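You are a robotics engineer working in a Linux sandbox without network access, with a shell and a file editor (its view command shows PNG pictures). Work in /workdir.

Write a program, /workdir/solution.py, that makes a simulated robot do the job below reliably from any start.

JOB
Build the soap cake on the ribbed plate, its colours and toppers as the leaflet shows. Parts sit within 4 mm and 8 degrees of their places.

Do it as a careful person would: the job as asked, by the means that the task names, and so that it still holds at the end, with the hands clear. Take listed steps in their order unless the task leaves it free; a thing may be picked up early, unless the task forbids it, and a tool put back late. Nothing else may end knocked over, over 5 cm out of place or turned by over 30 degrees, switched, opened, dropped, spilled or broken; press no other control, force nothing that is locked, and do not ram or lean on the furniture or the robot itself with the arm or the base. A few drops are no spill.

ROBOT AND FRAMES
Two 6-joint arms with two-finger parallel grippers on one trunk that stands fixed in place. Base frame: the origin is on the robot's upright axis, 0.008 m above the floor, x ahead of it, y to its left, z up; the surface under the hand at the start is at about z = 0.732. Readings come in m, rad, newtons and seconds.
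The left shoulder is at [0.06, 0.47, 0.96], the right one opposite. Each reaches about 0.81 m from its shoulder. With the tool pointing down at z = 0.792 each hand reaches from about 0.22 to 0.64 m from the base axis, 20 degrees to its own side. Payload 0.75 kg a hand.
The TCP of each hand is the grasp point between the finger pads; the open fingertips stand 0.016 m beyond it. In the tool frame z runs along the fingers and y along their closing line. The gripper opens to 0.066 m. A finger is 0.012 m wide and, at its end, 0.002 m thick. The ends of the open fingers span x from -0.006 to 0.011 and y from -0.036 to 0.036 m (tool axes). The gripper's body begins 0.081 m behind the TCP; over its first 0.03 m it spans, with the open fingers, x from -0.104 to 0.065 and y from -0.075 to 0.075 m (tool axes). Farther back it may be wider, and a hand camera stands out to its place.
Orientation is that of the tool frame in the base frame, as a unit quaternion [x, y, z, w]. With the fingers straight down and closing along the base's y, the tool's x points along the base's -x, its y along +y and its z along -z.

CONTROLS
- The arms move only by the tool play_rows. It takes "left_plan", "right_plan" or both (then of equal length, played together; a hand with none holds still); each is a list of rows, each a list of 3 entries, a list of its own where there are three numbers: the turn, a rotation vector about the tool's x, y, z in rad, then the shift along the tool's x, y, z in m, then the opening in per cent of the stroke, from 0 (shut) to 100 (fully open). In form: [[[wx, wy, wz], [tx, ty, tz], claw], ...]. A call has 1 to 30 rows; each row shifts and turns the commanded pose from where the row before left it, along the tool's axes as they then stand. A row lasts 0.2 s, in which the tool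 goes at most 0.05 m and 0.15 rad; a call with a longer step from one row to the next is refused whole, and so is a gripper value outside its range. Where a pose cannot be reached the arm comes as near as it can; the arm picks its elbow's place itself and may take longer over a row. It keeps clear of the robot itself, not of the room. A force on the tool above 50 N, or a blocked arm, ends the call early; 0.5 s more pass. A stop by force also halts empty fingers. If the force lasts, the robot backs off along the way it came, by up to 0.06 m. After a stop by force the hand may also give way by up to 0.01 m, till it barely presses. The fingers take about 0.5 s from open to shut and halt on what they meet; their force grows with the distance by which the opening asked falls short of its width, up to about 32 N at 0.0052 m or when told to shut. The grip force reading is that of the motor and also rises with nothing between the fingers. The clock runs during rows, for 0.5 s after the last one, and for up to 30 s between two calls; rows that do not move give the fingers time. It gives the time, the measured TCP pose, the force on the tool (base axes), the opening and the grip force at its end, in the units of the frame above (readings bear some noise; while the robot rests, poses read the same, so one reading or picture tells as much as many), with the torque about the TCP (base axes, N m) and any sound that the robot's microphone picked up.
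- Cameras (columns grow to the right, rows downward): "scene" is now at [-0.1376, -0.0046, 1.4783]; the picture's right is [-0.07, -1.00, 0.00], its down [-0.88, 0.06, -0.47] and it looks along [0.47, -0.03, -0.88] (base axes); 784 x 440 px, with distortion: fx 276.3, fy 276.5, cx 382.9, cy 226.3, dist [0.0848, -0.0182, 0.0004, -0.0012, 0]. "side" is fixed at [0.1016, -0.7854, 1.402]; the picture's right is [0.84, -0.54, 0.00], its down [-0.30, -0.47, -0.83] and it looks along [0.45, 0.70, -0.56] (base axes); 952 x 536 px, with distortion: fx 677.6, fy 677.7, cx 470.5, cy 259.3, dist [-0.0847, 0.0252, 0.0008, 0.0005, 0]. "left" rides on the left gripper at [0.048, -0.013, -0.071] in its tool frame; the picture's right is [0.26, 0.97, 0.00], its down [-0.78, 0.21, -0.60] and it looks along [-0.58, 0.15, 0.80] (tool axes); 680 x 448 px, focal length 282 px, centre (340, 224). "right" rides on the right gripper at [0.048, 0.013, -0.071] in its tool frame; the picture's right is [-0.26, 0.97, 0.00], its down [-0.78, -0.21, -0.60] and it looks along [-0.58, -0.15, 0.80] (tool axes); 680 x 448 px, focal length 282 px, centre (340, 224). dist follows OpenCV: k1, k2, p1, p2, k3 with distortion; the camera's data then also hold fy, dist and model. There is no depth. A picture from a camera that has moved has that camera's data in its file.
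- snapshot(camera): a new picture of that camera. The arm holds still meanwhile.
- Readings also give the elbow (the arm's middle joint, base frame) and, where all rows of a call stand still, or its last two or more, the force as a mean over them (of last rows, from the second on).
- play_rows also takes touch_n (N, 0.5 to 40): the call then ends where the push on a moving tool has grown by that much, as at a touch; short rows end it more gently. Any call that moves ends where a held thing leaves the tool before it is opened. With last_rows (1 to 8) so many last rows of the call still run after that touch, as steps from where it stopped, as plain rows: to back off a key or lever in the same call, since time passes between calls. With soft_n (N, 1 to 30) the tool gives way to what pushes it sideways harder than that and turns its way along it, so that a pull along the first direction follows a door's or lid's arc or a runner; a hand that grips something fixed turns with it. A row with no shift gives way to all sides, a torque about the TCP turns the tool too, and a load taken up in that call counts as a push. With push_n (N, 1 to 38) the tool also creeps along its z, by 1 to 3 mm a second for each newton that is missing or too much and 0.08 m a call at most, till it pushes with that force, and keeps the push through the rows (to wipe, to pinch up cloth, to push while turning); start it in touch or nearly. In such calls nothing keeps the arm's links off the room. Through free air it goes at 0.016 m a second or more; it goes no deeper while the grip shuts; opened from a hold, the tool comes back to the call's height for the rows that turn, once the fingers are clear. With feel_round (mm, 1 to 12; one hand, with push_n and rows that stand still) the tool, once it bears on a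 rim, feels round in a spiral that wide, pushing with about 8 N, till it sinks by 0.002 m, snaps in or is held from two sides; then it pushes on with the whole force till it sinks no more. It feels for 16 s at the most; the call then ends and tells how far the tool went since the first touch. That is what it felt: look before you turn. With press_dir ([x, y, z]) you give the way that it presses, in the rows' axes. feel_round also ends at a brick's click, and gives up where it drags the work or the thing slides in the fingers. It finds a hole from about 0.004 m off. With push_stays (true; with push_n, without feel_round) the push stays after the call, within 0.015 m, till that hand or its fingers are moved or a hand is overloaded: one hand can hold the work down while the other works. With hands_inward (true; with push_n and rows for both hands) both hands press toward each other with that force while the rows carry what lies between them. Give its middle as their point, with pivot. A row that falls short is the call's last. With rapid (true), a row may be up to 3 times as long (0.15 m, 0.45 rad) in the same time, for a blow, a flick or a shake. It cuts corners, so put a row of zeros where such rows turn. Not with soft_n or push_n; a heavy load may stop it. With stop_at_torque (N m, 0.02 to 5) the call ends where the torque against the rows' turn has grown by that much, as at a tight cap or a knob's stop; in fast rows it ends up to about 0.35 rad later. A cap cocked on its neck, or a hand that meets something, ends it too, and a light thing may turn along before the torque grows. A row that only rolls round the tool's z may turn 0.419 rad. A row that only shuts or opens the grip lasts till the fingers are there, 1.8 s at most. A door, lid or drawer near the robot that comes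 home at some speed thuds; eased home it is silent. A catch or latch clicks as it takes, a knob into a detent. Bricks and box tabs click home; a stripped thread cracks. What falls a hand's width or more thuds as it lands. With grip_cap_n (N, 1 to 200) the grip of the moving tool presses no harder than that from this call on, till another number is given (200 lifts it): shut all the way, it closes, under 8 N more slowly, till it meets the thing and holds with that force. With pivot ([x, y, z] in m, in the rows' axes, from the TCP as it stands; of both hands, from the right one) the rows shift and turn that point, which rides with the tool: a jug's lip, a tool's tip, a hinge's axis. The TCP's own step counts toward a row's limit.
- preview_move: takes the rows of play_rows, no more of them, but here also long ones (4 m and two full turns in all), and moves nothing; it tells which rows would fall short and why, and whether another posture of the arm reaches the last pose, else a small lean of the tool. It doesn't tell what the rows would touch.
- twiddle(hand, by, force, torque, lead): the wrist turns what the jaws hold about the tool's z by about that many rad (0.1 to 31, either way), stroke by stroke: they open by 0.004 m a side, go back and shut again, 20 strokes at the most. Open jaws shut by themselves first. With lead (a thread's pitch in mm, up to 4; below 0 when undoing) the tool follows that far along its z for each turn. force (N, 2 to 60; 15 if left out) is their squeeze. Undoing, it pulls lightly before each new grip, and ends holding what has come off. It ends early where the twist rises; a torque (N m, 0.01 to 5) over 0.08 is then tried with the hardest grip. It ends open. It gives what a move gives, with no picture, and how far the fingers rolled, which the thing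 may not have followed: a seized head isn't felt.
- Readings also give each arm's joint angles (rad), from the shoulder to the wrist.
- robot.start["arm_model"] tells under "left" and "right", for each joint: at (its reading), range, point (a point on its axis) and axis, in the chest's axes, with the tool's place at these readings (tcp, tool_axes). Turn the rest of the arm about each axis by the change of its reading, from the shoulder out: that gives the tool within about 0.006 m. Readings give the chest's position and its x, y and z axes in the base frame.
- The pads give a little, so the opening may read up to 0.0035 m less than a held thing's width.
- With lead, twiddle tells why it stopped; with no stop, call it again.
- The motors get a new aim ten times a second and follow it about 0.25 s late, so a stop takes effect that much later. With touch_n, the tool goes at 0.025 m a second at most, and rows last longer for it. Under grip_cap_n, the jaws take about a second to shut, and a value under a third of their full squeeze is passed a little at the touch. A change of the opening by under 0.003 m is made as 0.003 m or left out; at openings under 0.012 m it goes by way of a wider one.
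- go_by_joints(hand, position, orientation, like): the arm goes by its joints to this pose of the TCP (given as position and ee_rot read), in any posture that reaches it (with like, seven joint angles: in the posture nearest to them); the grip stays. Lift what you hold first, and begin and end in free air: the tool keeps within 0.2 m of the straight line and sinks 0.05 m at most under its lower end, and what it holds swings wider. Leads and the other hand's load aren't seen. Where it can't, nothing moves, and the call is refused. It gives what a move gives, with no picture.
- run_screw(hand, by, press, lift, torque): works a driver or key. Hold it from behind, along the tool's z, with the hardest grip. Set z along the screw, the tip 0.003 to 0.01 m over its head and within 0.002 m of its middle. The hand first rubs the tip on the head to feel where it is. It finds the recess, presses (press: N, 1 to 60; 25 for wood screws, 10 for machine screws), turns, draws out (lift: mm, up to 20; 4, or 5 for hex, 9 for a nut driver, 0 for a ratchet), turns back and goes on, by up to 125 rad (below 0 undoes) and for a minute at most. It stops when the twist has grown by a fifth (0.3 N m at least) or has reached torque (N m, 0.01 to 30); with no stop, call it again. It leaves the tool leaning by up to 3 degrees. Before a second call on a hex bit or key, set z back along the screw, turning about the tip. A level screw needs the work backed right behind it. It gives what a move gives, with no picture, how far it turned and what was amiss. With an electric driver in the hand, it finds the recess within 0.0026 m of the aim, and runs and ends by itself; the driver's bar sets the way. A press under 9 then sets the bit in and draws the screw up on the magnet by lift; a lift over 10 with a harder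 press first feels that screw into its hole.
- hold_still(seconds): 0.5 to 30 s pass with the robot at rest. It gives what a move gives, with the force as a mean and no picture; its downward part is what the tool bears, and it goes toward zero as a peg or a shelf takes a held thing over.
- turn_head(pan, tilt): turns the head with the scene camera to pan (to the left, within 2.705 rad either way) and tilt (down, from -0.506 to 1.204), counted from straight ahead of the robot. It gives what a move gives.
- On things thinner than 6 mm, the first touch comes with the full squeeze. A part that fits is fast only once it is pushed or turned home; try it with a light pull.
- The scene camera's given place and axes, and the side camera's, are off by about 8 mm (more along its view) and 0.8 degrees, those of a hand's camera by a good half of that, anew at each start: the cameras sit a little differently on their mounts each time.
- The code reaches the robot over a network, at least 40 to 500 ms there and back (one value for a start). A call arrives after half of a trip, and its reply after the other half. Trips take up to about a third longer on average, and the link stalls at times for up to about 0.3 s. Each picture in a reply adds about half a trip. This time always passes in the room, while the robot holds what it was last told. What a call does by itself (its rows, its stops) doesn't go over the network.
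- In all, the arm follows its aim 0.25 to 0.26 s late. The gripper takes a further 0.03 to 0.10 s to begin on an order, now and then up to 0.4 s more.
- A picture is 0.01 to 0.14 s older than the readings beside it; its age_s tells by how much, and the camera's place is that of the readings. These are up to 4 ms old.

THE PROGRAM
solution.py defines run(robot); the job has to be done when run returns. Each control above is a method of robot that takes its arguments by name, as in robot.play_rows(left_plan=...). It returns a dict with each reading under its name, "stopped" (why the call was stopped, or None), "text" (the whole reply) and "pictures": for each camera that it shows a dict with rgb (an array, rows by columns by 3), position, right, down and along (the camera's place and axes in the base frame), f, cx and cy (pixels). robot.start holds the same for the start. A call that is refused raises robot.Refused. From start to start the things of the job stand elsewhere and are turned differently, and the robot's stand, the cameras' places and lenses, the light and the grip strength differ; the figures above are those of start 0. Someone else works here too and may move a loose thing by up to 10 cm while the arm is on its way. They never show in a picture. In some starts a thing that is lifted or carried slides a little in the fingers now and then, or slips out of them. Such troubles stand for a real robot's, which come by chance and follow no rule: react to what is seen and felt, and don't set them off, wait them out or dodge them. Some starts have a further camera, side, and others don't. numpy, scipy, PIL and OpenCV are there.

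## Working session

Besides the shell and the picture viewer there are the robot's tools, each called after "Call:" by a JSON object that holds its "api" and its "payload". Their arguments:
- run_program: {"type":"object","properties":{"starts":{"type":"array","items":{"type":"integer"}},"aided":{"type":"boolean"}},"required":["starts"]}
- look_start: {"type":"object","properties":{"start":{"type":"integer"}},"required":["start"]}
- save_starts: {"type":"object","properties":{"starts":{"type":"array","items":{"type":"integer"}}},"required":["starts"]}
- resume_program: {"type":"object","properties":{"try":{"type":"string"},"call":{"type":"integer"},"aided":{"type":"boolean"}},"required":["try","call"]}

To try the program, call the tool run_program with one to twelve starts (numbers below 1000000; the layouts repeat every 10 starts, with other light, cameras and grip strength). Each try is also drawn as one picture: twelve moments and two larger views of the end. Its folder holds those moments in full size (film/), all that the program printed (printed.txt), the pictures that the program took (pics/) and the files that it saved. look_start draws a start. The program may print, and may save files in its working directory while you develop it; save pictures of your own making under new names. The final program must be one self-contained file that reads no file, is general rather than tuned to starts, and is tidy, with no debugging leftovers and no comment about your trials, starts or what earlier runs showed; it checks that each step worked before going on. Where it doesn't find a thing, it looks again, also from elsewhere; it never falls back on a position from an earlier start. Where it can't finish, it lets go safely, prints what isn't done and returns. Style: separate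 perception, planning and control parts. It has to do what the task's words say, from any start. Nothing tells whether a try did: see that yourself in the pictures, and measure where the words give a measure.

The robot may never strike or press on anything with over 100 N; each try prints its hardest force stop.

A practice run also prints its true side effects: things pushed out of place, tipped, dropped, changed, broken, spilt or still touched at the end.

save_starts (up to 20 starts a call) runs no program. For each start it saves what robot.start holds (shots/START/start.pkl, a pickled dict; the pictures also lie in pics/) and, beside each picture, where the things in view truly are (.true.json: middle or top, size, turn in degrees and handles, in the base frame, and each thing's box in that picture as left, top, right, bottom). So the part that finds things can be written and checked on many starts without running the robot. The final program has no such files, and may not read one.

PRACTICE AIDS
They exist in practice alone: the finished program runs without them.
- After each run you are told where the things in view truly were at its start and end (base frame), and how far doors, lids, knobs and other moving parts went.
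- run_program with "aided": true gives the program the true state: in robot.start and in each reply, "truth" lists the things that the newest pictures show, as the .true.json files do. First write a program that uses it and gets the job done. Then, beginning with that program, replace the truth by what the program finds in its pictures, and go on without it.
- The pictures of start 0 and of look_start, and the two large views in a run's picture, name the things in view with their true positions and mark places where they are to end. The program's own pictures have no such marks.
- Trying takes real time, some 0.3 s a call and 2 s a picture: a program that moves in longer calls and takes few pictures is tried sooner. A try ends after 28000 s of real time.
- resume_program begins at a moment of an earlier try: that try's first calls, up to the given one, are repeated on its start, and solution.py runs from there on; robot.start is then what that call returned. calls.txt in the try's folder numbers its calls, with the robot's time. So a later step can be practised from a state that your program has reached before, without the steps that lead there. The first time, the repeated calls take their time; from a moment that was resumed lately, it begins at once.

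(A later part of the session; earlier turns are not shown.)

```bash
cd /workdir && cat src/50_planning.py | head -330
```

```text
# =============================================================================
# Planning: places, grasps and clearances
# =============================================================================

RELAY_COST = 6.0        # of setting a part down on the way and taking it anew


def socket_depth(place, world):
    """How far a part goes down from where it could first catch on an edge."""
    depths = {"wedge": PLATE["rim"] - PLATE["floor"], "core": WEDGE["height"]}
    return depths.get(place.name, PEG["height"]) * world.scale * MM


@cache
def hand_points():
    """Points on the shut hand, the way each moves as it opens, and the room each should have."""
    def grid(*spans):
        return np.array(list(product(*(np.linspace(*span) for span in spans)))) * MM

    blade, root = finger_solids(0)[:2]
    up = np.r_[np.linspace(0, 0.45, 10), 0.6, 0.8][:, None, None]
    finger = np.vstack([*(blade.corners[:4] * (1 - up) + blade.corners[4:] * up), root.corners,
                        grid((-10, 10, 2), (40, 40, 1), (-40, -40, 1))])
    body = np.vstack([grid((40, 68, 3), (-28, 28, 4), (-90, -60, 2)),         # camera
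                      grid((-25, 25, 3), (-75, 75, 7), (-68, -68, 1)),        # rail
                      grid((-110, -45, 4), (-25, 25, 3), (-76, -76, 1)),      # bracket
                      grid((-110, -110, 1), (-25, 25, 2), (-135, -105, 2)),
                      *(ring(6) * 0.045 + z * Z for z in (-0.14, -0.2))])     # wrist
    points = np.vstack([finger, finger * [1, -1, 1], body])
    opens = np.outer(np.repeat([0.5, -0.5, 0], [len(finger), len(finger), len(body)]), Y)
    return points, opens, np.interp(PAD[2] - points[:, 2], [0.015, 0.075], [0.5 * MM, 6 * MM])


def gaps(points, things, level):
    """Distance of points from the table and from things, as far as that is small."""
    flat = points.reshape(-1, 3)
    gap = np.minimum(flat[:, 2] - level, 0.03)
    for thing in [*things, PLATFORM]:
        corners = thing.corners
        near = np.flatnonzero(flat[:, 2] < corners[:, 2].max() + 0.03)
        near = near[((flat[near] > corners.min(0) - 0.03) & (flat[near] < corners.max(0) + 0.03)).all(1)]
        gap[near] = np.minimum(gap[near], thing.distance(flat[near]))
    return gap.reshape(points.shape[:-1])


def spare_room(tools, openings, things, level, load=()):
    """For each tool pose, the hand's least distance from anything, beyond what it needs."""
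    points, opens, needed = hand_points()
    points = points + opens * np.reshape(openings, (-1, 1, 1))
    turned, places = np.swapaxes(tools[:, :3, :3], 1, 2), tools[:, None, :3, 3]
    room = (gaps(points @ turned + places, things, level) - needed).min(1)
    return np.minimum(room, gaps(load @ turned + places, things, level).min(1)) if len(load) else room


def room_over_table(tools, openings, level):
    points, opens, needed = hand_points()
    heights = tools[:, 2, :3] @ points.T + np.outer(tools[:, 2, 1] * openings, opens[:, 1])
    return (heights - needed).min(1) + tools[:, 2, 3] - level


def tightness(room):
    """The cost of having little room to spare."""
    return np.where(room < -2 * MM, np.inf, 2 * (1 - room / (5 * MM)).clip(0) ** 2 + 8 * (room < 0))


def posture_cost(q):
    """How awkward postures are; infinite for those that the arm cannot take."""
    shoulder, elbow, forearm, wrist, roll = np.moveaxis(q[..., 1:], -1, 0)
    cost = ((0.6 - elbow).clip(0) / 0.2) ** 2 + ((0.55 - wrist).clip(0) / 0.2) ** 2
    cost += 0.15 * forearm ** 2 + 0.05 * roll ** 2 + ((wrist - 1.7).clip(0) / 0.3) ** 2
    folded = (wrist > 1.55) & (np.abs(roll) > 2.2)
    cost += ((shoulder - 1.13).clip(0) / 0.04) ** 2
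    margin = np.array([0.06, 0, 0.06, 0.06, 0.04, 0.06])
    within = ((q > JOINT_MIN + margin) & (q < JOINT_MAX - margin)).all(-1)
    return np.where(within & ~folded, cost, np.inf)


@dataclass(eq=False)
class Grasp:
    pose: np.ndarray        # of the tool, in the part's frame
    width: float
    family: tuple           # grasps of one family differ only by their lean
    lean: int               # degrees from the part's axis; positive puts the camera low
    skew: int               # degrees by which the part tips as the closing fingers square it
    cost: float


def make_grasp(family, tip, bearing, width, lean, cost, skew=0, beyond=0):
    pose = about(tip, turn(2, bearing) @ turn(0, skew * DEG)) @ tool_pose(tip, 0, lean * DEG)
    return Grasp(pose @ shift(beyond * Z), width, (family, bearing), lean, skew, cost)


def topper_grasps(shape, size):
    """Across the widest part of the head; at the end of the arm's reach, just short of that."""
    radius, height = max(HEADS[shape.name])
    tip, radius = (19 if shape.name == "berry" else height) * size * Z, radius * size
    for lean in (*range(-170, 181, 10), 45):
        yield make_grasp("full", tip, 0, 2 * radius, lean, 0, beyond=3 * MM)
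    for lean, (short, cost) in product((45, 48, 51, 54, 56), ((-0.08, 10), (0.1, 40), (0.25, 60))):
        yield make_grasp(f"{short} short", tip, 0, 2 * radius * (1 - short ** 2 / 3), lean, cost,
                         beyond=-short * radius)


def core_grasps(shape, size):
    for lean in range(-170, 181, 10):
        tip = shape.centre + (shape.height / 2 - 9 * MM) * np.cos(lean * DEG) * Z
        yield make_grasp("full", tip, 0, 2 * CORE["radius"] * size, lean, lean_cost(lean))


def wedge_grasps(shape, size):
    """Between two points of the wedge's plan: end to end is best, the others give a longer reach."""
    inner, outer = (np.array([WEDGE["inner"], WEDGE["outer"]]) - WEDGE["hole_at"])[:, None] * size * X
    chords = [("full", inner, outer, 0), ("corners", *shape.corners[shape.corners[:, 1].argsort()[[0, -1]]] * [1, 1, 0], 12)]
    for face in shape.undersides[2:4]:
        far = shape.corners[np.argmin(shape.corners @ face)] * [1, 1, 0]
        chords.append(("side", far, far + face * np.ptp(shape.corners @ face), 1.5))
    for (name, one, other, cost), way, lean in product(chords, (1, -1), range(-170, 181, 10)):
        bearing, width = heading(other - one) + way * np.pi / 2, length(other - one)
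        heights = {name: shape.height / 2 + 7 * size * np.cos(lean * DEG)}
        if abs(lean) <= 50:
            heights[f"high {name}"] = shape.height - 9 * MM
        for family, height in heights.items():
            for skew in range(-15, 16, 5) if family == "full" and abs(lean) <= 30 else (0,):
                yield make_grasp(family, (one + other) / 2 + height * Z, bearing, width, lean,
                                 cost + lean_cost(lean) + (skew / 4) ** 2 + (family != name), skew)


def lean_cost(lean):
    return (np.sin((lean - 10) * DEG) / 0.6) ** 2


def grasps_of(shape, scale):
    maker = {"wedge": wedge_grasps, "core": core_grasps}.get(shape.name, topper_grasps)
    return list(maker(shape, scale * MM))


def squared(grasps):
    """For each grasp, the number of the one without skew that it becomes."""
    numbers = {(grasp.family, grasp.lean): n for n, grasp in enumerate(grasps) if not grasp.skew}
    return np.array([numbers[grasp.family, grasp.lean] if grasp.skew else n
                     for n, grasp in enumerate(grasps)])


def adopt_grasp(grasps, shape, in_hand):
    """The grasp most like the way a part sits in the hand; it is made to match if it is far off."""
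    axes = slice(0, 3) if shape.period else slice(2, 3)
    unlike = [np.linalg.norm(grasp.pose[axes, :3] - in_hand[:3, axes].T) + abs(grasp.skew)
              + 10 * length(inv(grasp.pose)[:3, 3] - in_hand[:3, 3]) for grasp in grasps]
    number = np.argmin(unlike)
    if unlike[number] > 0.15:
        slip = inv(grasps[number].pose @ in_hand)
        for grasp in compress(grasps, squared(grasps) == number):
            grasp.pose = slip @ grasp.pose
    return number


def holding(shape, pose, in_hand, like):
    """The tool pose, as much like another as it can be, that holds a shape in a pose."""
    return least_move(shape, like @ in_hand, pose) @ like


def opening_for(width, taking):
    return np.minimum(width + (18 if taking else 8) * MM, STROKE)


# =============================================================================
# Planning: which hand takes a part how, and where it sets it down
# =============================================================================

@dataclass
class Stand:
    """A hand at a part, to take it or to set it down."""
    side: str
    grasp: Grasp
    tool: np.ndarray
    q: np.ndarray
    cost: float


class Stands:
    """All the ways in which either hand can hold a part that is in one of some poses."""

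    def __init__(self, models, shape, grasps, poses, level, taking):
        spins = turn(2, np.arange(0, 1 if shape.period else 360, 15) * DEG)
        holds = spins[:, None] @ np.array([grasp.pose for grasp in grasps])
        slopes = np.einsum("pi,sgij->psgj", poses[:, 2, :3], holds[..., :3, 1:3])
        flattest = -0.3 if shape.name in HEADS and not taking else -0.55
        pose, spin, grasp = np.nonzero((slopes[..., 1] < flattest) & (np.abs(slopes[..., 0]) < 0.4))
        tools = poses[pose] @ holds[spin, grasp]
        q = np.array([model.postures(tools) for model in models])
        cost = posture_cost(q) + np.array([each.cost for each in grasps])[grasp] / 2
        cost += (0.8 + tools[:, 2, 2]).clip(0) * 8 + 10 * tools[:, 2, 1] ** 2
        self.arm, kept = np.nonzero(np.isfinite(cost))
        self.pose, self.grasp, self.tool = pose[kept], grasp[kept], tools[kept]
        self.q, self.effort = q[self.arm, kept], cost[self.arm, kept]
        self.hold = self.arm * len(grasps) + squared(grasps)[self.grasp]
        self.opening = opening_for(np.array([each.width for each in grasps]), taking)[self.grasp]
        self.cost = self.effort + tightness(room_over_table(self.tool, self.opening, level))
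        self.unchecked = np.isfinite(self.cost)

    def check(self, chosen, things, level):
        """Count in the things round the chosen ones; tells whether that was still to do."""
        chosen = np.flatnonzero(chosen & self.unchecked)
        room = spare_room(self.tool[chosen], self.opening[chosen], things, level)
        self.cost[chosen] = self.effort[chosen] + tightness(room)
        self.unchecked[chosen] = False
        return len(chosen) > 0


def least(count, index, values):
    result = np.full(count, np.inf)
    np.minimum.at(result, index, values)
    return result


class Transfer:
    """The cheapest chain of grasps that brings a part to its seat, by way of the table if need be.

    With no seat, the part is only to be put aside on a roomy spot.
    """

    def __init__(self, models, world, thing, seat, shunned=(), in_hand=None):
        self.models, self.world, self.thing, self.shunned = models, world, thing, shunned
        self.others, self.aside = world.others(thing), seat is None
        self.grasps = grasps_of(thing.shape, world.scale)
        self.held = None if in_hand is None else adopt_grasp(self.grasps, thing.shape, in_hand)
        self.holds = len(models) * len(self.grasps)
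        self.leans = np.array([grasp.lean for grasp in self.grasps])
        self.goal = self.stands(np.zeros((0, 4, 4)) if self.aside else seat[None], taking=False)
        self.goal.check(True, self.others, world.level)
        if thing.shape.name in HEADS:       # the camera has to look in under the head at the peg
            self.goal.cost += (30 - self.leans[self.goal.grasp]).clip(0) * 0.2
            self.tipping, self.slanting = self.misfits({}), self.misfits({10: 2})
        else:
            self.tipping, self.slanting = self.misfits({10: 2.5, 20: 5}), self.misfits({})
        self.finish = (least(self.holds, self.goal.hold, self.goal.cost) + self.slanting).min(1)

    def misfits(self, costs):
        """Cost of holding a part one way and letting it go as if held so many degrees otherwise."""
        families = [grasp.family for grasp in self.grasps]
        family = np.array([families.index(each) for each in families])
        apart = np.abs(wrap(self.leans - self.leans[:, None], 360))
        table = np.select([apart == angle for angle in (0, *costs)], [0, *costs.values()], np.inf)
        alike = np.kron(np.eye(len(self.models)), family == family[:, None]) > 0
        return np.where(alike, np.tile(table, (len(self.models),) * 2), np.inf)

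    def stands(self, poses, taking):
        stands = Stands(self.models, self.thing.shape, self.grasps, poses, self.world.level, taking)
        for side, q in self.shunned:
            same_arm = stands.arm == [model.side for model in self.models].index(side)
            alike = same_arm & (np.abs(stands.q - q).max(1, initial=0) < 0.15)
            stands.effort[alike] += 3
            stands.cost[alike] += 3
        return stands

    @cached_property
    def relay_poses(self):
        """Ways to lie on free spots of the table, and what speaks against each."""
        world, shape = self.world, self.thing.shape
        spots = world.table_spots(0.02)
        reach = np.array([length((spots - model.shoulder)[:, :2]) for model in self.models])
        room = np.min([other.distance(spots + 8 * MM * Z) for other in [*self.others, PLATFORM]], 0)
        cost = ((shape.radius + (0.1 if self.aside else 0.04) - room).clip(0) / 0.025) ** 2
        cost += 2 * length(spots - self.thing.centre) + 2 * length(spots - world.plate.centre)
        cost[(room < 0.9 * shape.radius + 0.006) | (reach.min(0) > 0.66)] = np.inf
        rank = cost + 8 * (reach.max(0) - 0.6).clip(0, 0.15)
        rests = np.concatenate(shape.rests(16))
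        tilts = (tilt_of(rests) / DEG).round()
        unsteady = np.array([tilt and LYING.get(shape.name, {}).get(tilt, 1) for tilt in tilts])
        poses, costs = [np.zeros((0, 4, 4))], [[]]
        while len(poses) <= 14 and np.isfinite(rank.min()):
            best = rank.argmin()
            poses.append(shift(spots[best]) @ rests)
            costs.append(cost[best] + unsteady)
            rank[length(spots - spots[best]) < 0.07] = np.inf
        return np.concatenate(poses), np.concatenate(costs)

    @cached_property
    def relay(self):
        return self.stands(self.relay_poses[0], taking=True)

    def chain(self, first):
        """The best hold to begin with, given what each costs; its total; the first relay stand."""
        direct = first + self.finish
        if direct.min() <= first.min() + RELAY_COST + 2:
            return direct.argmin(), direct.min(), None
        relay, spot_costs = self.relay, self.relay_poses[1]
        while True:
            holding, layers = self.finish, []
            for _ in range(3):
                lying = least(len(spot_costs), relay.pose, relay.cost + holding[relay.hold])
                if self.aside:
                    lying[:] = 0
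                putting = relay.cost + (lying + spot_costs)[relay.pose] + RELAY_COST
                layers.append((holding, putting))
                holding = np.minimum(holding, (least(self.holds, relay.hold, putting)
                                               + self.tipping).min(1))
            total, start = (first + holding).min(), (first + holding).argmin()
            hold, stops = start, []
            for fewer, putting in reversed(layers):
                if holding[hold] < fewer[hold]:
                    stops.append((putting + self.tipping[hold, relay.hold]).argmin())
                    there = relay.pose == relay.pose[stops[-1]]
                    hold = relay.hold[there][(relay.cost + fewer[relay.hold])[there].argmin()]
                holding = fewer
            if not relay.check(np.isin(relay.pose, relay.pose[stops]), self.others, self.world.level):
                return start, total, stops[0] if stops else None

    def stand(self, stands, index, hold, cost):
        return Stand(self.models[stands.arm[index]].side, self.grasps[hold % len(self.grasps)],
                     stands.tool[index], stands.q[index], cost)

    def ways_to_take(self, thing):
        start = self.stands(thing.pose[None], taking=True)
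        start.check(True, self.world.others(thing), self.world.level)
        return start, least(self.holds, start.hold, start.cost)

    def take(self):
        """How to take the part from where it lies; None if no chain leads on from there."""
        start, costs = self.ways_to_take(self.thing)
        hold, total, _ = self.chain(costs)
        if np.isinf(total):
            return None
        return self.stand(start, np.where(start.hold == hold, start.cost, np.inf).argmin(), hold, total)

    def put(self, side):
        """Where to take the held part next, and whether that is its seat."""
        first = np.full(self.holds, np.inf)
        arm = [model.side for model in self.models].index(side)
        first[arm * len(self.grasps) + self.held] = 0
```

```bash
cd /workdir && cat src/50_planning.py | tail -n +331; cat exp/dev.py; cat exp/x3.py
```

```text
        hold, total, stop = self.chain(first)
        if np.isinf(total):
            return None, False
        if stop is not None:
            return self.stand(self.relay, stop, hold, total), False
        index = (self.goal.cost + self.slanting[hold, self.goal.hold]).argmin()
        return self.stand(self.goal, index, hold, total), True


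def taking_cost(models, world, part):
    grasps = grasps_of(part.shape, world.scale)
    stands = Stands(models, part.shape, grasps, part.pose[None], world.level, taking=True)
    stands.check(stands.cost < 15, [thing for thing in world.things if thing.kind != part.kind
                                    or thing in world.cake], world.level)
    return stands.cost.min(initial=30)


def stages(world, steps):
    """The table as it is, and as it will be after each of the steps that are still to do."""
    yield world
    for step in steps:
        added = {place: Thing(world.shapes[place.name], place.colour, world.seat(place))
                 for place in step if place not in world.built}
        if added:
            world = copy(world)
            world.built = {**world.built, **added}
            world.loose = [thing for thing in world.loose if thing.kind != step[0].kind]
            yield world


def parts_to_rescue(models, world, steps):
    """The parts for later steps that the growing cake may cut off, and that are best fetched now."""
    tables = list(stages(world, steps))
    for part in tables[1].loose:
        turn_over = next((n for n, table in enumerate(tables) if part not in table.loose), 0)
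        away = min((part.centre - model.shoulder for model in models), key=length) * [1, 1, 0]
        if turn_over and length(away) > 0.64:
            unsure = part.seen_from > 0.3
            probe = replace(part, pose=shift(unit(away) * (0.015 if unsure else 0.003)) @ part.pose)
            last = taking_cost(models, tables[turn_over], probe)
            if last > 9:
                now, *later = (taking_cost(models, table, probe) for table in tables[:turn_over])
                if unsure or now < min(last - 5, *later) + 0.5:
                    yield part


def release_pose(place, world):
    """Where a part is let go: toppers drop the last bit, so the fingers stay off the cake."""
    return world.seat(place) @ shift((3 * MM if place.name in HEADS else 0) * Z)


def entering(place, world, slant, height):
    """The pose of a part on its way into its place, clear of the core or of its hole's rim."""
    lip = socket_depth(place, world)
    if place.name == "wedge":
        aside = np.interp(height + 2 * slant[2, 3], [0, lip], [1.5 * MM, 0.4 * MM]) * X
    else:
        aside = slant[:3, 2] * [1, 1, 0] * min(height - lip, 0) / 2
    return world.seat(place) @ shift(aside + height * Z) @ slant


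def pair_up(models, world, parts, places):
    """Parts with places, in the pairing that needs the fewest relays, the hardest place first."""
    parts = list(filter(world.on_cake, parts)) or parts
    transfers = [Transfer(models, world, parts[0], release_pose(place, world)) for place in places]
    takes = [transfers[0].ways_to_take(part)[1] for part in parts]
    costs = np.array([[min((take + transfer.finish).min(), 3 * RELAY_COST)
                       for transfer in transfers] for take in takes])
    pairs = sorted(zip(*linear_sum_assignment(costs)), key=lambda pair: -transfers[pair[1]].finish.min())
    return [(parts[i], places[j]) for i, j in pairs]


# =============================================================================
# Planning: making room
# =============================================================================

SHOVE = 0.022           # how far one stroke of the fingertips moves a thing


def parts_in_the_way(models, world, part, place):
    """The loose parts without which a part could be brought to its place."""
    bare = copy(world)
    bare.loose = [thing for thing in world.loose if thing is part or thing.shape.name in RACKS]
    transfer = Transfer(models, bare, part, release_pose(place, world))
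    take = transfer.take()
    if take is None:
        return []
    tools = np.array([take.tool, transfer.goal.tool[transfer.goal.cost.argmin()]])
    openings = [opening_for(take.grasp.width, taking) for taking in (True, False)]
    return [thing for thing in world.loose
            if thing not in bare.loose and spare_room(tools, openings, [thing], 0).min() < 0]


def stretch(models, point):
    """How far the nearer arm has to reach out for a point."""
    return min(length((point - model.shoulder)[:2]) for model in models)


def strokes_on_part(models, world, part):
    """Start, end and cost of fingertip strokes that push a part to where it has more room."""
    others, (low, high) = [*world.others(part), PLATFORM], np.percentile(part.corners[:, 2], [0, 100])
    for way in ring(16):
        swept = part.corners + np.outer([0.4, 0.8, 1.2], SHOVE * way)[:, None] + 2 * MM * Z
        goal = part.centre + SHOVE * way
        if (gaps(swept, others, world.level).min() > -2 * MM
                and stretch(models, goal) < max(stretch(models, part.centre), 0.7)):
            cost = 100 * length(goal - 0.4 * X) - 300 * min(0.07, *(other.distance(goal) for other in others))
            back = (part.centre + way * ((part.corners - part.centre) @ way).min()) * [1, 1, 0]
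            for height, run_up in product(((low + high) / 2, high - 5 * MM), (0, 0.008, 0.016, 0.026)):
                yield back + height * Z - run_up * way, back + height * Z + SHOVE * way, cost + 40 * height


def strokes_on_plate(models, world, place):
    """The same for strokes that draw the plate by its rim, so that a place comes nearer."""
    for slot in set(range(8)) - {filled.slot for filled in world.built}:
        way = world.plate.pose[:3, :3] @ ring(8)[slot]
        rim = world.plate.pose[:3, 3] + (PLATE["rim_in"] * way + (PLATE["floor"] + 2) * Z) * world.scale * MM
        cost = 300 * stretch(models, world.seat(place)[:3, 3] + SHOVE * way)
        yield rim - 0.012 * way, rim + (SHOVE - 0.005) * way, cost


def best_shove(models, world, moved, strokes):
    """The arm, its posture and the tool's first and last pose for the best of some strokes."""
    best, best_cost = None, np.inf
    ends, costs = np.swapaxes([stroke[:2] for stroke in strokes], 0, 1), [stroke[2] for stroke in strokes]
    staying = [thing for thing in world.things if thing not in moved]
    for model, aside, lean, roll in product(models, (0, -40, 40), (0, 20, 40, 50), (0, -90, 90)):
        bearing = heading(moved[0].centre - model.shoulder) + aside * DEG
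        tools = tool_pose(ends, bearing, lean * DEG, roll * DEG)
        q = model.postures(tools)
        room = np.minimum(spare_room(tools[0], 0, world.things, world.level),
                          spare_room(tools[1], 0, staying, world.level))
        cost = costs + posture_cost(q).max(0) + np.where(room < -MM, np.inf, (1 - room / 0.003).clip(0))
        if cost.min() < best_cost:
            best, best_cost = (model.side, q[0, cost.argmin()], *tools[:, cost.argmin()]), cost.min()
    return best


# =============================================================================
# Planning: viewpoints and routes
# =============================================================================

def backed(tool, distance):
    """A tool pose drawn back and up, so that its camera still sees where it was."""
    return shift(distance * unit(Z - tool[:3, 2])) @ tool


def lookout(model, world, stand, part, opening):
    """A posture drawn back from a grasp, with room for the hand and a full view of the part."""
    def worth(q):
        camera = Camera(model.camera(q))
        room = spare_room(model.tool(q)[None], opening, world.things, world.level)[0]
        return min(room, 0.015) / 0.01 + camera.frames(camera.project(part.corners), 25).mean()

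    tools = [shift(up * MM * Z) @ stand.tool @ shift((aside * X - back * Z) * MM)
             for aside in (0, 20, 40) for up, back in ((5, 70), (20, 60), (40, 40), (70, 20))]
    return max((model.solve(tool, stand.q) for tool in tools), key=worth)


def viewpoints(model, world, targets, distances, rng, leans=(0, 45)):
    """Safe postures, chosen by chance, from which the hand's camera looks at one of the targets."""
    count = 1500
    tools = tool_pose(PAD, rng.uniform(-np.pi, np.pi, count), rng.uniform(*leans, count) * DEG,
                      rng.normal(0, 1.2, count))
    rays = unit(np.outer(rng.uniform(-0.35, -0.2, count), X) + 0.15 * model.outward * Y + Z)
    aims = tools @ shift(model.mount[:3, 3] + rays * rng.uniform(*distances, (count, 1)))
    tools = shift(rng.choice(targets, count) - aims[:, :3, 3]) @ tools
    q = model.postures(tools)
    easy = np.flatnonzero(posture_cost(q) < 1)[:300]
    return q[easy[spare_room(tools[easy], STROKE, world.things, world.level + 0.075) > 0.02]]


def varied_viewpoints(model, world, count, rng):
    """Postures that look at the plate and differ as much as they can, in a short tour."""
    q = viewpoints(model, world, [world.plate.centre], (0.21, 0.36), rng)
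    chosen = [q[0]] if len(q) else []
    while 0 < len(chosen) < count:
        apart = length((q[:, None] - chosen) * [4, 3, 3, 1.5, 2, 1]).min(1)
        chosen.append(q[apart.argmax()])
    return sorted(chosen, key=lambda posture: posture[5] + posture[3])


def best_viewpoint(models, world, points, within, rng, weights=1.0, leans=(0, 45), earlier=None):
    """The arm and posture that see the most of some points from near, and across an earlier view."""
    best, best_worth = None, 0
    for model in models:
        for q in viewpoints(model, world, points, (0.6 * within, 0.9 * within), rng, leans)[:40]:
            camera = Camera(model.camera(q), fingers=Thing(OPEN_FINGERS, "white", model.tool(q)))
            seen = length(points - camera.eye) < within
            seen[seen] = camera.shows(points[seen], world.things, -MM)
            anew = length(np.cross(unit(points - camera.eye), unit(points - earlier.eye))) if earlier else 1
            worth = (weights * seen * anew).sum() * (1 - 0.1 * posture_cost(q))
            if worth > best_worth:
                best, best_worth = (model.side, q), worth
    return best


def route(model, start, goal, opening, things, level, load=()):
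    """Postures from one to another, arching up and drawing in as far as is needed to stay clear."""
    share = np.linspace(0, 1, 25)[:, None]
    bump, tries = np.sin(np.pi * share) ** 0.7, []
    for lift, draw in ((0, 0), (0.05, 0), (0.12, 0), (0.22, 0), (0.15, 0.2), (0.25, 0.45), (0.4, 0.6)):
        path = start + (goal - start) * share + bump * [0, -lift - draw, 1.3 * draw, 0, 0, 0]
        tools = np.array([model.tool(q) for q in path])
        room = spare_room(tools, opening, things, level + 0.04, load)
        short = np.minimum(0.015, np.linspace(room[0], room[-1], len(room))) - room
        stride = np.clip(0.14 // (np.abs(np.diff(path, axis=0)).sum(1).mean() + 1e-6), 1, 4)
        tries.append((short.max(), path[int(stride)::int(stride)]))
        if short.max() < 2 * MM:
            break
    return min(tries, key=lambda pair: pair[0])[1]


# ---- development only: logging ----
import pickle as _pk, time as _tm, traceback as _tb, sys as _sys
np.set_printoptions(linewidth=200,suppress=True,precision=3)
class _D: fits=[]; log=[]; job=None; n=0; truth=None; marks=[]
class _Rec:
    def __init__(s,r): s._r=r; s.start=r.start; s.Refused=r.Refused; _D.log=[('start',{},{k:v for k,v in r.start.items() if k!='pictures'})]; _D.n=0; _D.marks=[]
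    def __getattr__(s,name):
        def call(**kw):
            w=_D.job.world
            if _D.log[-1][0]=='snapshot' and getattr(_D,'view',None) is not None:
                v=_D.view; _D.marks.append(dict(n=_D.n,where=_D.where,pose=v.pose,light=getattr(v,'light',None),scale=w.scale,level=w.level,things=[(t.shape.name,t.colour,t.pose,'held' if t in w.held else 'cake' if t in w.cake else 'loose') for t in w.things if t is not w.leaflet],tool=v.fingers[0].pose if v.fingers else None))
            _D.n+=1
            try: r=getattr(s._r,name)(**kw)
            except s.Refused as e: _D.log.append((name,kw,str(e))); _p('REFUSED',name,e); raise
            c=dict(r); c['pictures']={k:{a:b for a,b in p.items() if a!='rgb'} for k,p in r.get('pictures',{}).items()}
            if name=='snapshot':
                _D.where='/'.join(f.name for f in _tb.extract_stack()[:-1] if f.name not in('call','look','run','build','advance','<module>','w') and f.filename.split('/')[-1][:2] in('so','60','70','75','80','<s'))
                if type(s._r).__name__=='Mock': cv2.imwrite('%03d_%s.png'%(_D.n,kw['camera']),r['pictures'][kw['camera']]['rgb'][:,:,::-1])
            if r.get('stopped'): _p('STOP',r['stopped'])
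            _D.log.append((name,kw,c)); return r
        return call
def _p(*a): print('[%d]'%_D.n,*a,flush=True)
def _six(P): return (untwist(P)*np.r_[[1/DEG]*3,[1e3]*3]).round(1)
def _wrap(cls,name,before=None,after=None):
    f=getattr(cls,name) if cls else globals()[name]
    def w(*a,**k):
        b=before(*a,**k) if before else None; r=f(*a,**k)
        if after: after(r,b,*a,**k)
        return r
    setattr(cls,name,w) if cls else globals().__setitem__(name,w)
def _sd(s): return 'None' if s is None else '%s fam%s skew%d lean%d cost%.1f q%s'%(s.side,s.grasp.family[0],s.grasp.skew,s.grasp.lean,s.cost,s.q.round(2))
_wrap(Job,'run',before=lambda s:setattr(_D,'job',s))
_wrap(View,'__init__',before=lambda s,*a,**k:setattr(_D,'view',s))
_wrap(None,'calibrate',after=lambda r,b,*a:_p('calib',r[0][:3,3],'yaw %.1f'%(heading(r[0][:,0])/DEG),'scale %.3f'%(r[1]*_D.job.world.scale),len(r[2]),'misfit',np.percentile(r[2],[50,75,100]).round(1)))
_wrap(LeafletReader,'steps',after=lambda r,b,s:_p('steps',r and ' '.join(p[0].colour+''.join(str(x.slot)[0] for x in p) for p in r)))
_wrap(Handler,'take',before=lambda s,part,place,*a:_p('TAKE',place,part.kind,part.centre,'tilt %d'%(tilt_of(part.pose)/DEG)))
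_wrap(Transfer,'take',after=lambda r,b,s:_p('  plan',_sd(r)))
_wrap(Transfer,'put',after=lambda r,b,*a:_p('  put',r[1],_sd(r[0])))
_wrap(Arm,'align',before=lambda *a,**k:_D.n,after=lambda r,b,*a,**k:_p('    align',(r*1e3).round(1),_D.n-b))
_wrap(Arm,'grip',after=lambda r,b,s:_p('  grip %.1f'%(s.width*1e3)))
_wrap(None,'fit',after=lambda *a,**k:_fit(*a,**k))
_wrap(None,'find_in_hand',before=lambda v,p,*a:p.pose,after=lambda r,b,v,p,t,*a:_p('    inhand',bool(r),_six(shift(-PAD)@inv(t)@p.pose@inv(b)@t@shift(PAD)),'sup %.2f'%_D.fit.support,_D.fit.count))
def _rel():
    w=_D.job.world; g=getattr(_D,'place',None)
    return _six(inv(w.seat(g))@least_move(w.held[0].shape,w.seat(g),w.held[0].pose)@w.seat(g)) if w.held and g else ''
_wrap(Handler,'insert',before=lambda s,a,st,p:setattr(_D,'place',p))
_wrap(World,'track_cake',before=lambda s,*a:s.plate.pose,after=lambda r,b,s,*a:s.held and _p('    cake',_six(inv(b)@s.plate.pose),'sup %.2f'%_D.fit.support,_D.fit.count,'part',_rel()))
def _fit(r,b,v,T,*a,**k): _D.fit=r; _D.fits.append((r,T[0],T[0].pose)); del _D.fits[:-200]
def _judged(r,seat,w,v,p):
    f,t,P=_D.fits[0]
    if r is not None: _p('  JUDGE',p.name,p.slot,r,_six(inv(seat)@least_move(t.shape,seat,P)@seat),'sup %.2f'%f.support,f.shown)
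_wrap(World,'judge',before=lambda w,v,p:(_D.fits.clear(),w.seat(p))[1],after=_judged)
_wrap(None,'best_fit',before=lambda *a,**k:_D.fits.clear(),after=lambda r,b,*a,**k:setattr(_D,'fit',max((f[0] for f in _D.fits),key=lambda f:f.closeness)))
_wrap(Scout,'survey',after=lambda r,b,s:_p('survey',s.world.plate.pose[:3,3],dict(Counter(t.shape.name for t in s.world.loose))))
_wrap(Scout,'get_bearings',after=lambda r,b,s:_p('stock',dict(Counter(t.shape.name for t in s.world.loose))))
_run=run
def run(robot):
    t0=_tm.process_time(); _D.view=None
    try: _run(_Rec(robot))
    except Exception: _tb.print_exc(file=_sys.stdout)
    finally: _pk.dump((_D.log,_D.marks),open('log.pkl','wb')); _p('cpu %.0f'%(_tm.process_time()-t0))
_wrap(None,'best_shove',after=lambda r,b,m,w,T,s:_p('SHOVE',T[0].kind,T[0].centre,r and (r[0],r[1].round(2),(r[3]-r[2])[:3,3])))
_run2=run; _print=print; _D.said=[]; _D.res=[]
def print(*a,**k):
    if str(a[0])[:1]!='[': _D.said.append('%d %s'%(_D.n,str(a[0]).replace('Looking again: ','')[:48]))
    _print(*a,**k)
def run(robot):
    _run2(robot)
    if type(robot).__name__!='Mock': _print(' '*3000); _print(' | '.join(_D.said[-14:]),' '.join(_D.res),'calls',_D.n)


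# ---- practice only: lay toppers down first, so that the job has to cope with them ----
_rp=Transfer.relay_poses.func; _D.want=None; _D.laid=Counter(); _D.res=[]
def _relay_poses(s):
    sh=s.thing.shape
    if _D.want: s.thing.shape=replace(sh,undersides=tuple(np.sin(a*DEG)*X-np.cos(a*DEG)*Z for a in _D.want))
    try: return _rp(s)
    finally: s.thing.shape=sh
Transfer.relay_poses=cached_property(_relay_poses); Transfer.relay_poses.__set_name__(Transfer,'relay_poses')
def _truth(name,at):
    T=[x for x in _D.log[-1][2].get('truth') or [] if name in x['name'] and length(at-x['centre'])<.06]
    return min(T,key=lambda x:length(at-x['centre'])) if T else None
_fetch=Job.fetch
def _fetch2(s,places):
    name=places[0].name; up=[p for p in s.world.parts(places[0].kind) if not p.toppled and p.centre[0]<.62]
    if up and _D.laid[name]<dict(swirl=4,berry=2,rose=1).get(name,0):
        _D.laid[name]+=1; _D.want=({'swirl':60,'rose':100,'berry':86}[name],)
        try: s.handler.take(up[0],None); s.handler.deliver(None)
        finally: _D.want=None
    else: _fetch(s,places)
Job.fetch=_fetch2
def _sdn(r,b,s,arm,stand):
    T=_truth(b.shape.name,b.centre); _D.res.append('%s%d>%s'%(b.shape.name[0],tilt_of(stand.tool@inv(stand.grasp.pose))/DEG,T and round(T['tilt']))); _p('SETDOWN',_D.res[-1])
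_wrap(Handler,'set_down',before=lambda s,arm,st:arm.load,after=_sdn)
```

```bash
cd /workdir && cat exp/t8.py exp/mocks.sh exp/ed.py; cat exp/base.py | head -60
```

```text
exec(open('/workdir/exp/look.py').read().split("\nif __name__")[0])
def full(R,n):
    v,w=R.state(n); k=max(i for i,m in R.marks.items() if m['tool'] is None and 'calibrate' in m['where']); sv,_=R.state(k)
    w.leaflet=find_leaflet(sv,w.level); w.table=sv.on_level(table_outline(sv),w.level); return v,w
if __name__=='__main__':
  ims=[]
  for name,n,c in[('14:25',440,(.721,.207,.758)),('14:25',504,(.721,.207,.758)),('14:25',504,(.77,.17,.758)),('18:8',1083,(.577,.038,.811)),('18:8',1106,(.635,-.063,.762)),('18:8',1118,(.578,.039,.811)),('18:8',1118,(.565,.095,.811)),('18:8',1083,(.565,.095,.811)),('18:8',1106,(.635,-.13,.762))]:
    v,w=full(Run(name),n); p=Thing(w.shapes['swirl'],'white',shift(c-w.shapes['swirl'].centre))
    try: f=w.find_again([v],p); print(name,n,f.centre,tilt_of(f.pose)/DEG)
    except Trouble as e: print(name,n,e)
#!/bin/sh
# usage: exp/mocks.sh A,B C,D [drop] [move]
cd /workdir; a=$1; b=$2; shift 2
(timeout 560 python3 exp/mock.py $a "$@" > /tmp/a.txt 2>&1 & timeout 560 python3 exp/mock.py $b "$@" > /tmp/b.txt 2>&1; wait)
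cat /tmp/a.txt /tmp/b.txt | grep -E -v "align|inhand True|cake \[|JUDGE.*True|TAKE|plan [lr]|put |grip|steps|calib|stock|survey|is built" | cut -c1-170 | uniq -w 14 | head -90
import glob
def sub(prefix,*pairs):
    f=glob.glob(f'/workdir/src/{prefix}*.py')[0]; s=open(f).read()
    for a,b in zip(pairs[::2],pairs[1::2]):
        assert s.count(a)==1,(s.count(a),a); s=s.replace(a,b)
    open(f,'w').write(s)
def cut(prefix,a,b,new=''):
    f=glob.glob(f'/workdir/src/{prefix}*.py')[0]; s=open(f).read(); assert s.count(a)==1,(a,s.count(a)); i=s.index(a); j=s.index(b,i+1) if b else len(s); open(f,'w').write(s[:i]+new+s[j:]); return s[i:j]
import numpy as np, time, pickle
from scipy.spatial.transform import Rotation as Rot
def rx(a):
    c,s=np.cos(a),np.sin(a); return np.array([[1,0,0],[0,c,-s],[0,s,c]])
def ry(a):
    c,s=np.cos(a),np.sin(a); return np.array([[c,0,s],[0,1,0],[-s,0,c]])
def rz(a):
    c,s=np.cos(a),np.sin(a); return np.array([[c,-s,0],[s,c,0],[0,0,1]])
DOWN=np.diag([-1.,1,-1])
FL=ry(np.pi/2)
UP=np.array([0.0597,0,0.3]); FORE=0.3; HAND=0.1998
def tool(psi,alpha,roll=0): return rz(psi)@ry(-alpha)@DOWN@rz(roll)
class Kin:
    def __init__(s,side):
        s.sh=np.array([0.06,0.47 if side=='left' else -0.47,0.96]); s.sg=np.array([-1,1,1,-1,1,-1.]) if side=='left' else np.ones(6)
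    def fk(s,q):
        q=q*s.sg
        R=rz(q[0])@ry(q[1]); p=s.sh+R@UP
        R=R@ry(q[2]-np.pi/2); p=p+R[:,0]*FORE
        R=R@rx(q[3])@ry(q[4])@rx(q[5]); p=p+R[:,0]*HAND
        return p,R@FL
    def ik(s,p,R):
        w=p-R[:,2]*HAND-s.sh
        q0=np.arctan2(w[1],w[0]); r=np.hypot(w[0],w[1]); D=np.linalg.norm(w); U=np.linalg.norm(UP)
        if D>U+FORE-0.002: raise ValueError('reach %s'%D)
        a=np.arccos((U*U+D*D-FORE**2)/(2*U*D)); b=np.arccos((FORE**2+D*D-U*U)/(2*FORE*D))
        t=np.arctan2(r,w[2]); q1=t-a-np.arctan2(UP[0],UP[2]); q2=t+b-q1
        M=(rz(q0)@ry(q1+q2-np.pi/2)).T@R@FL.T
        q4=np.arccos(np.clip(M[0,0],-1,1)); q3=np.arctan2(M[1,0],-M[2,0]); q5=np.arctan2(M[0,1],M[0,2])
        return np.array([q0,q1,q2,q3,q4,q5])*s.sg
LOG=[]
class Arm:
    def __init__(s,robot,side):
        s.r=robot; s.side=side; s.k=Kin(side); s.claw=100
        s.c=np.array(robot.start[side+'_joint angles'])[[0,1,3,4,5,6]]
        s.joints(s.c)
    def note(s,r,tag):
        s.q=np.array(r[s.side+'_joint angles'])[[0,1,3,4,5,6]]; s.p=np.array(r[s.side+'_position']); s.last=r
        if r['stopped']: print('STOP',r['stopped'])
        LOG.append(dict(tag=tag,side=s.side,c=s.c.copy(),q=s.q,p=s.p,quat=r[s.side+'_ee_rot'],f=r[s.side+'_force'],t=r[s.side+'_torque'],w=r[s.side+'_grip_width'],clock=r['clock'],chest=r['chest position']))
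    def joints(s,c):
        p,R=s.k.fk(c); s.c=c.copy()
        s.note(s.r.go_by_joints(hand=s.side,position=p.tolist(),orientation=Rot.from_matrix(R).as_quat().tolist(),like=np.insert(c,2,0).tolist()),'joints')
    def play(s,cs,tag='',**kw):
        for i in range(0,len(cs),30):
            rows=[]; p,R=s.k.fk(s.c)
            for c in cs[i:i+30]:
                p2,R2=s.k.fk(c); rows.append([Rot.from_matrix(R.T@R2).as_rotvec().tolist(),(R.T@(p2-p)).tolist(),s.claw]); p,R=p2,R2; s.c=c.copy()
            s.note(s.r.play_rows(**{s.side+'_plan':rows},**kw),tag)
    def to(s,c,tag='',n=None):
        if n is None: n=max(1,int(np.ceil(np.abs(c-s.c)@np.array([1.3,1.3,1,1,1,1])/0.1)))
        s.play([s.c+(c-s.c)*(i+1)/n for i in range(n)],tag)
    def line(s,p,R,tag='',**kw):
        p=np.array(p,float); p0,R0=s.k.fk(s.c); w=Rot.from_matrix(R0.T@R).as_rotvec()
        n=max(1,int(np.ceil(max(np.linalg.norm(p-p0)/0.03,np.linalg.norm(w)/0.12))))
        s.play([s.k.ik(p0+(p-p0)*(i+1)/n,R0@Rot.from_rotvec(w*(i+1)/n).as_matrix()) for i in range(n)],tag,**kw)
    def grip(s,v,**kw):
        s.claw=v; s.play([s.c],'grip',**kw)
    def snap(s,tag=''):
        r=s.r.snapshot(camera=s.side); LOG.append(dict(tag='pic '+tag,side=s.side,pic=r['pictures'][s.side],q=s.q,p=s.p,w=s.last[s.side+'_grip_width'],truth=r.get('truth')))
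```

```bash
cd /workdir && cat src/30_fitting.py
```

```text
# =============================================================================
# Perception: pictures, and laying shapes on them
# =============================================================================

COLOURS = {  # hue in degrees, and the range of saturation, under white light
    "white": (40, 0, 0.03), "pink": (338, 0.2, 0.33), "red": (350, 0.5, 0.75),
    "purple": (258, 0.22, 0.42), "yellow": (50, 0.4, 0.65), "green": (90, 0.23, 0.42),
    "brown": (18, 0.24, 0.42), "wood": (34, 0.32, 0.45),
}


def tint_of(rgb):
    """Hue and saturation as one complex number."""
    return (rgb @ np.exp(2j * np.pi / 3 * np.arange(3)).astype(np.complex64)) / (rgb.max(-1) + 6)


def unlikeness(tint, hue, least, most):
    aligned = tint * np.complex64(np.exp(-1j * hue * DEG))
    return np.abs(aligned - aligned.real.clip(least, most))


def grown(mask, pixels):
    return cv2.dilate(mask.astype(np.uint8), None, iterations=pixels) > 0


def camera_pose(picture):
    pose = shift(picture["position"])
    axes = np.column_stack([picture["right"], picture["down"], picture["along"]])
    pose[:3, :3] = Rotation.from_matrix(axes).as_matrix()
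    return pose


class Camera:
    """A camera without distortion in a known pose; a hand's camera unless told otherwise."""

    def __init__(self, pose, f=282, centre=(340, 224), size=(680, 448), fingers=None):
        self.pose, self.f, self.centre, self.size = pose, f, np.subtract(centre, 0.5), np.array(size)
        self.fingers = [fingers] if fingers else []

    @property
    def eye(self):
        return self.pose[:3, 3]

    def project(self, points):
        local = (points - self.eye) @ self.pose[:3, :3]
        return local[..., :2] / np.maximum(local[..., 2:], 2 * MM) * self.f + self.centre

    def rays(self, pixels):
        flat = (np.asarray(pixels, float) - self.centre) / self.f
        return flat @ self.pose[:3, :2].T + self.pose[:3, 2]

    def on_level(self, pixels, height):
        rays = self.rays(pixels)
        return self.eye + rays * (height - self.eye[2]) / np.minimum(rays[..., 2:], -1e-3)

    def frames(self, pixels, border=3):
        return ((pixels > border) & (pixels < self.size - 1 - border)).all(-1)

    def shows(self, points, others=(), margin=2 * MM):
        shown = self.frames(self.project(points))
        for other in [*self.fingers, *others]:
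            shown[shown] = ~other.hides(self.eye, points[shown], margin)
        return shown


class View(Camera):
    """A picture, freed of distortion and colour cast."""

    def __init__(self, picture, pose, light=None, fingers=None):
        self.raw = np.asarray(picture["rgb"])
        super().__init__(pose, picture["f"], (picture["cx"], picture["cy"]), self.raw.shape[1::-1],
                         fingers)
        if "dist" in picture:
            lens, plain = (np.array([[self.f, 0, self.centre[0]], [0, fy, self.centre[1]],
                                     [0, 0, 1]]) for fy in (picture["fy"], self.f))
            self.raw = cv2.undistort(self.raw, lens, np.array(picture["dist"]), None, plain)
        if light is not None:
            self.balance(light)

    def balance(self, light):
        """Light is how white things and the table look to this camera."""
        self.light = white, table = np.array(light, np.float32)
        gains = white.max() / white
        self.rgb = cv2.GaussianBlur(np.minimum(self.raw * gains, 255), (0, 0), 0.7)
        tint = tint_of(table * gains)
        self.colours = {**COLOURS, "table": (np.angle(tint) / DEG, abs(tint), 2 * abs(tint))}

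    def raw_at(self, points):
        column, row = self.project(points[self.shows(points, margin=6 * MM)]).round().astype(int).T
        return cv2.blur(self.raw, (3, 3))[row, column].astype(float)

    @cached_property
    def labels(self):
        """Where each colour shows; a pixel between two colours counts for both."""
        tint = tint_of(self.rgb)
        unlike = np.array([unlikeness(tint, *look) for look in self.colours.values()])
        likely = unlike <= unlike.min(0) + 0.04 * (abs(tint) > 0.22)
        level = self.rgb.max(2)
        table = np.median(np.r_[level[likely[-1]], 150])
        clear = (level * (1 + 2 * abs(tint)) > 0.5 * table) & ~self.mask(self.fingers)
        labels = dict(zip(self.colours, likely & clear))
        fringe = grown(labels["table"], 2) & ~labels["table"]       # where blur turns red to pink
        labels["red"] |= grown(labels["red"], 1) & fringe
        return labels

    def sample(self, pixels):
        pixels = pixels.astype(np.float32).reshape(len(pixels), -1, 2)
        return cv2.remap(self.rgb, pixels, None, cv2.INTER_CUBIC, borderMode=cv2.BORDER_REPLICATE)

    def outlines(self, thing):
        return [cv2.convexHull(self.project(carry(thing.pose, solid.corners)).astype(np.float32))
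                for solid in thing.shape.solids]

    def mask(self, things, grow=0):
        mask = np.zeros(self.size[::-1], np.uint8)
        for thing in things:
            if ((thing.corners - self.eye) @ self.pose[:3, 2]).max() > 10 * MM:
                for outline in self.outlines(thing):
                    cv2.fillConvexPoly(mask, outline.round().astype(np.int32), 1)
        return grown(mask, grow)


def measure_light(views, middle, radius):
    """How white things and the table look, from a stretch of table that has the plate in it."""
    spots = np.random.default_rng(0).uniform(-radius, radius, (6000, 3)) * [1, 1, 0] + middle
    seen = np.vstack([view.raw_at(spots) for view in views])
    clipped = seen.max(1) > 242
    if np.count_nonzero(~clipped) < 300:
        raise Trouble("the table is out of view")
    seen, glare = seen[~clipped], min(clipped.mean(), 0.45)
    level, blue = seen.min(1), (seen[:, 2] - seen[:, 0]) / (seen.max(1) + 20)
    table = np.median(seen[np.argsort(blue)[len(blue) // 2:]], axis=0)
    # Under glare only the plate's shaded parts tell, and they are duller than its blue ribs.
    pale = level >= np.interp(0.67 - 0.4 * glare, [0, 1], [table.min(), np.percentile(level, 99)])
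    return np.median(seen[pale & (blue <= np.percentile(blue[pale], 60 - 80 * glare))], axis=0), table


def doubt(tilt, yaw, across, up):
    """Covariance of a pose, from degrees and millimetres."""
    return np.diag(np.r_[np.array([tilt, tilt, yaw]) * DEG, np.array([across, across, up]) * MM]) ** 2


def find_edges(view, pixels, normals, signs, colour, reach):
    """How far along each normal the wanted edge lies, in pixels; NaN where there is none."""
    steps = np.arange(-np.ceil(reach.max()) - 2, np.ceil(reach.max()) + 2.1, 0.5)
    line = view.sample(pixels[:, None] + normals[:, None] * steps[:, None]).clip(0)
    change = line[:, 2:] - line[:, :-2]
    slope = length(change - 0.6 * change.mean(2, keepdims=True))
    before, peak, after = slope[:, 2:-4], slope[:, 3:-3], slope[:, 4:-2]
    look = view.colours[colour]
    like = (1 - unlikeness(tint_of(line), *look) / (0.25 + 0.5 * look[1])).clip(0)
    inner, outer, light = like[:, :-8], like[:, 8:], np.log(line.max(2) + 10)
    paint, darker = (inner - outer - 0.15) * inner, light[:, :-8] - light[:, 8:]
    contrast = np.choose(signs[:, None], [paint, darker - 0.08, (inner + outer > 1.5) * (peak - 2.0),
                                          np.maximum(paint, (abs(darker) - 0.08) * inner ** 2),
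                                          np.maximum(paint, (darker - 0.12) * inner ** 2 / 2)])
    steps = steps[4:-4]
    score = np.sqrt(contrast.clip(0) * peak) * (peak >= before) * (peak > after)
    score *= (1.5 - (steps / reach[:, None]) ** 2) * (np.abs(steps) <= reach[:, None])
    best = np.arange(len(pixels)), score.argmax(1)
    bend = np.minimum(before[best] - 2 * peak[best] + after[best], -1e-6)
    offset = steps[best[1]] + 0.25 * (before[best] - after[best]) / bend
    return np.where(score[best] > 0, offset, np.nan)


def match_edges(view, thing, others, reach):
    """Points on a thing's edges, with their pull on it, their miss and its usual size."""
    edges = thing.shape.edges_from(carry(inv(thing.pose), view.eye))
    points = carry(thing.pose, edges["point"])
    nearer = points + 3 * MM * unit(view.eye - points)
    shown = view.shows(nearer, [other for other in others if other is not thing], 1.0 * MM)
    edges, points = edges[shown], points[shown]
    if not shown.any():
        return points, points, np.zeros(0), np.zeros(0), np.zeros(0)
    pixels = view.project(points)
    along, outward = (view.project(carry(thing.pose, edges["point"] + 1e-4 * unit(edges[way])))
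                      - pixels for way in ("along", "outward"))
    normals = unit(along[:, ::-1] * [1, -1])
    normals *= np.where((normals * outward).sum(1, keepdims=True) < 0, -1, 1)
    zoom = view.f / ((points - view.eye) @ view.pose[:3, 2])
    noise = np.hypot(0.35, edges["rough"] * zoom)
    if thing.shape.name in HEADS and thing.seen_from < 0.3:
        before_wall = unit(points - view.eye)[:, 2] > -0.33
        edges["sign"][before_wall & (thing.colour == "white")] = FAINT
        for other in [*view.fingers, *others]:
            if other.colour == thing.colour and other is not thing:
                edges["sign"][other.hides(view.eye, points + unit(points - view.eye), 0)] = FAINT
    miss = find_edges(view, pixels, normals, edges["sign"], thing.colour, reach + 2 * noise)
    recede = -(normals * (pixels - view.centre)).sum(1) / view.f
    pull = np.column_stack([normals, recede]) @ view.pose[:3, :3].T * zoom[:, None]
    return points, pull, miss, noise, edges["sign"]


@dataclass
class Fit:
    shown: int              # edge points in view
    count: int              # how many of them lie on an edge of the picture
    closeness: float        # their share, weighted by how well they do, to choose between like poses
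    hole: float             # their share for the hole's rim alone; 1 if it is out of view
    doubt: np.ndarray

    @property
    def support(self):
        return self.count / self.shown

    @property
    def good(self):
        return self.support > 0.55 and self.count >= 12


def fit(views, things, others, prior, reach=6):
    """Move things, as one body, till their edges lie on those of the pictures."""
    pivot, poses = things[0].centre, [thing.pose for thing in things]
    stiffness, moved = inv(prior), np.zeros(6)
    for reach in np.r_[np.geomspace(reach, 1.5, 3 + int(reach) // 3), 1.5]:
        matches = [match_edges(view, thing, others, reach) for view in views for thing in things]
        points, pull, miss, noise, signs = (np.concatenate(part) for part in zip(*matches))
        rates = np.hstack([np.cross(points - pivot - moved[3:], pull), pull])
        found, miss, step = np.isfinite(miss), np.nan_to_num(miss), np.zeros(6)
        for _ in range(4):
            rest = (miss - rates @ step) / (0.4 * reach + 2 * noise)
            weighted = rates.T * found / (2 * noise * (1 + rest ** 2)) ** 2
            sureness = weighted @ rates + stiffness
            step = np.linalg.solve(sureness, weighted @ miss - stiffness @ moved)
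        moved += step
        for thing, pose in zip(things, poses):
            thing.pose = about(pivot, twist(moved)) @ pose
    close = found * (1 - ((miss - rates @ step) / (0.5 + 2 * noise)) ** 2).clip(0)
    close, rim = close[signs != CREASE], close[signs == SHADE] > 0
    shown = max(len(close), 1)
    return Fit(shown, np.count_nonzero(close), close.sum() / shown,
               rim.mean() if len(rim) > 5 else 1.0, inv(sureness))


def best_fit(views, things, others, guesses, prior, reach, enough=0.55, plenty=0.8):
    """Fit from several guesses, each a move with a weight; tells whether any of them matched."""
    before = best = [thing.pose for thing in things]
    best_worth, matched = 0, False
    for move, weight in guesses:
        for thing, pose in zip(things, before):
            thing.pose = move @ pose
        result = fit(views, things, others, prior, reach)
        worth = weight * result.closeness * result.shown / (result.shown + 15)
        if result.count >= 12 and worth > best_worth:
            best, best_worth, matched = [thing.pose for thing in things], worth, result.support > enough
            if weight * result.support > plenty:
                break
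    for thing, pose in zip(things, best if matched else before):
        thing.pose = pose
    return matched


def slide(view, thing, evidence, reach, halo=5):
    """Where near its place in the picture a thing's silhouette covers the evidence best.

    Evidence is 1 for the thing's colour, -1 for the table and 0 for what tells nothing.
    Colour in a halo round the silhouette, so many 32nds of its size wide, counts against it.
    Gives the pixel of the thing's centre, and a score of at most 1.
    """
    outlines = view.outlines(thing)
    low, high = np.vstack(outlines).min((0, 1)), np.vstack(outlines).max((0, 1))
    zoom = 32 / np.sqrt(np.prod(high - low))
    low, high = low - (halo + 1) / zoom, high + (halo + 1) / zoom
    inside = np.zeros(np.ceil((high - low) * zoom).astype(int)[::-1], np.float32)
    for outline in outlines:
        cv2.fillConvexPoly(inside, ((outline - low) * zoom * 16).astype(np.int32), 1, shift=4)
    around = cv2.dilate(inside, None, iterations=halo) - cv2.dilate(inside, None)
    room = int(reach * zoom) + 1
    crop = np.column_stack([np.eye(2) * zoom, room - low * zoom])
    patch = cv2.warpAffine(evidence, crop, [n + 2 * room for n in inside.shape[::-1]])
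    scores = (cv2.matchTemplate(patch, inside, cv2.TM_CCORR)
              - cv2.matchTemplate(patch.clip(0), around, cv2.TM_CCORR))
    _, score, _, best = cv2.minMaxLoc(scores)
    return view.project(thing.centre) + (np.array(best) - room) / zoom, score / inside.sum()
```

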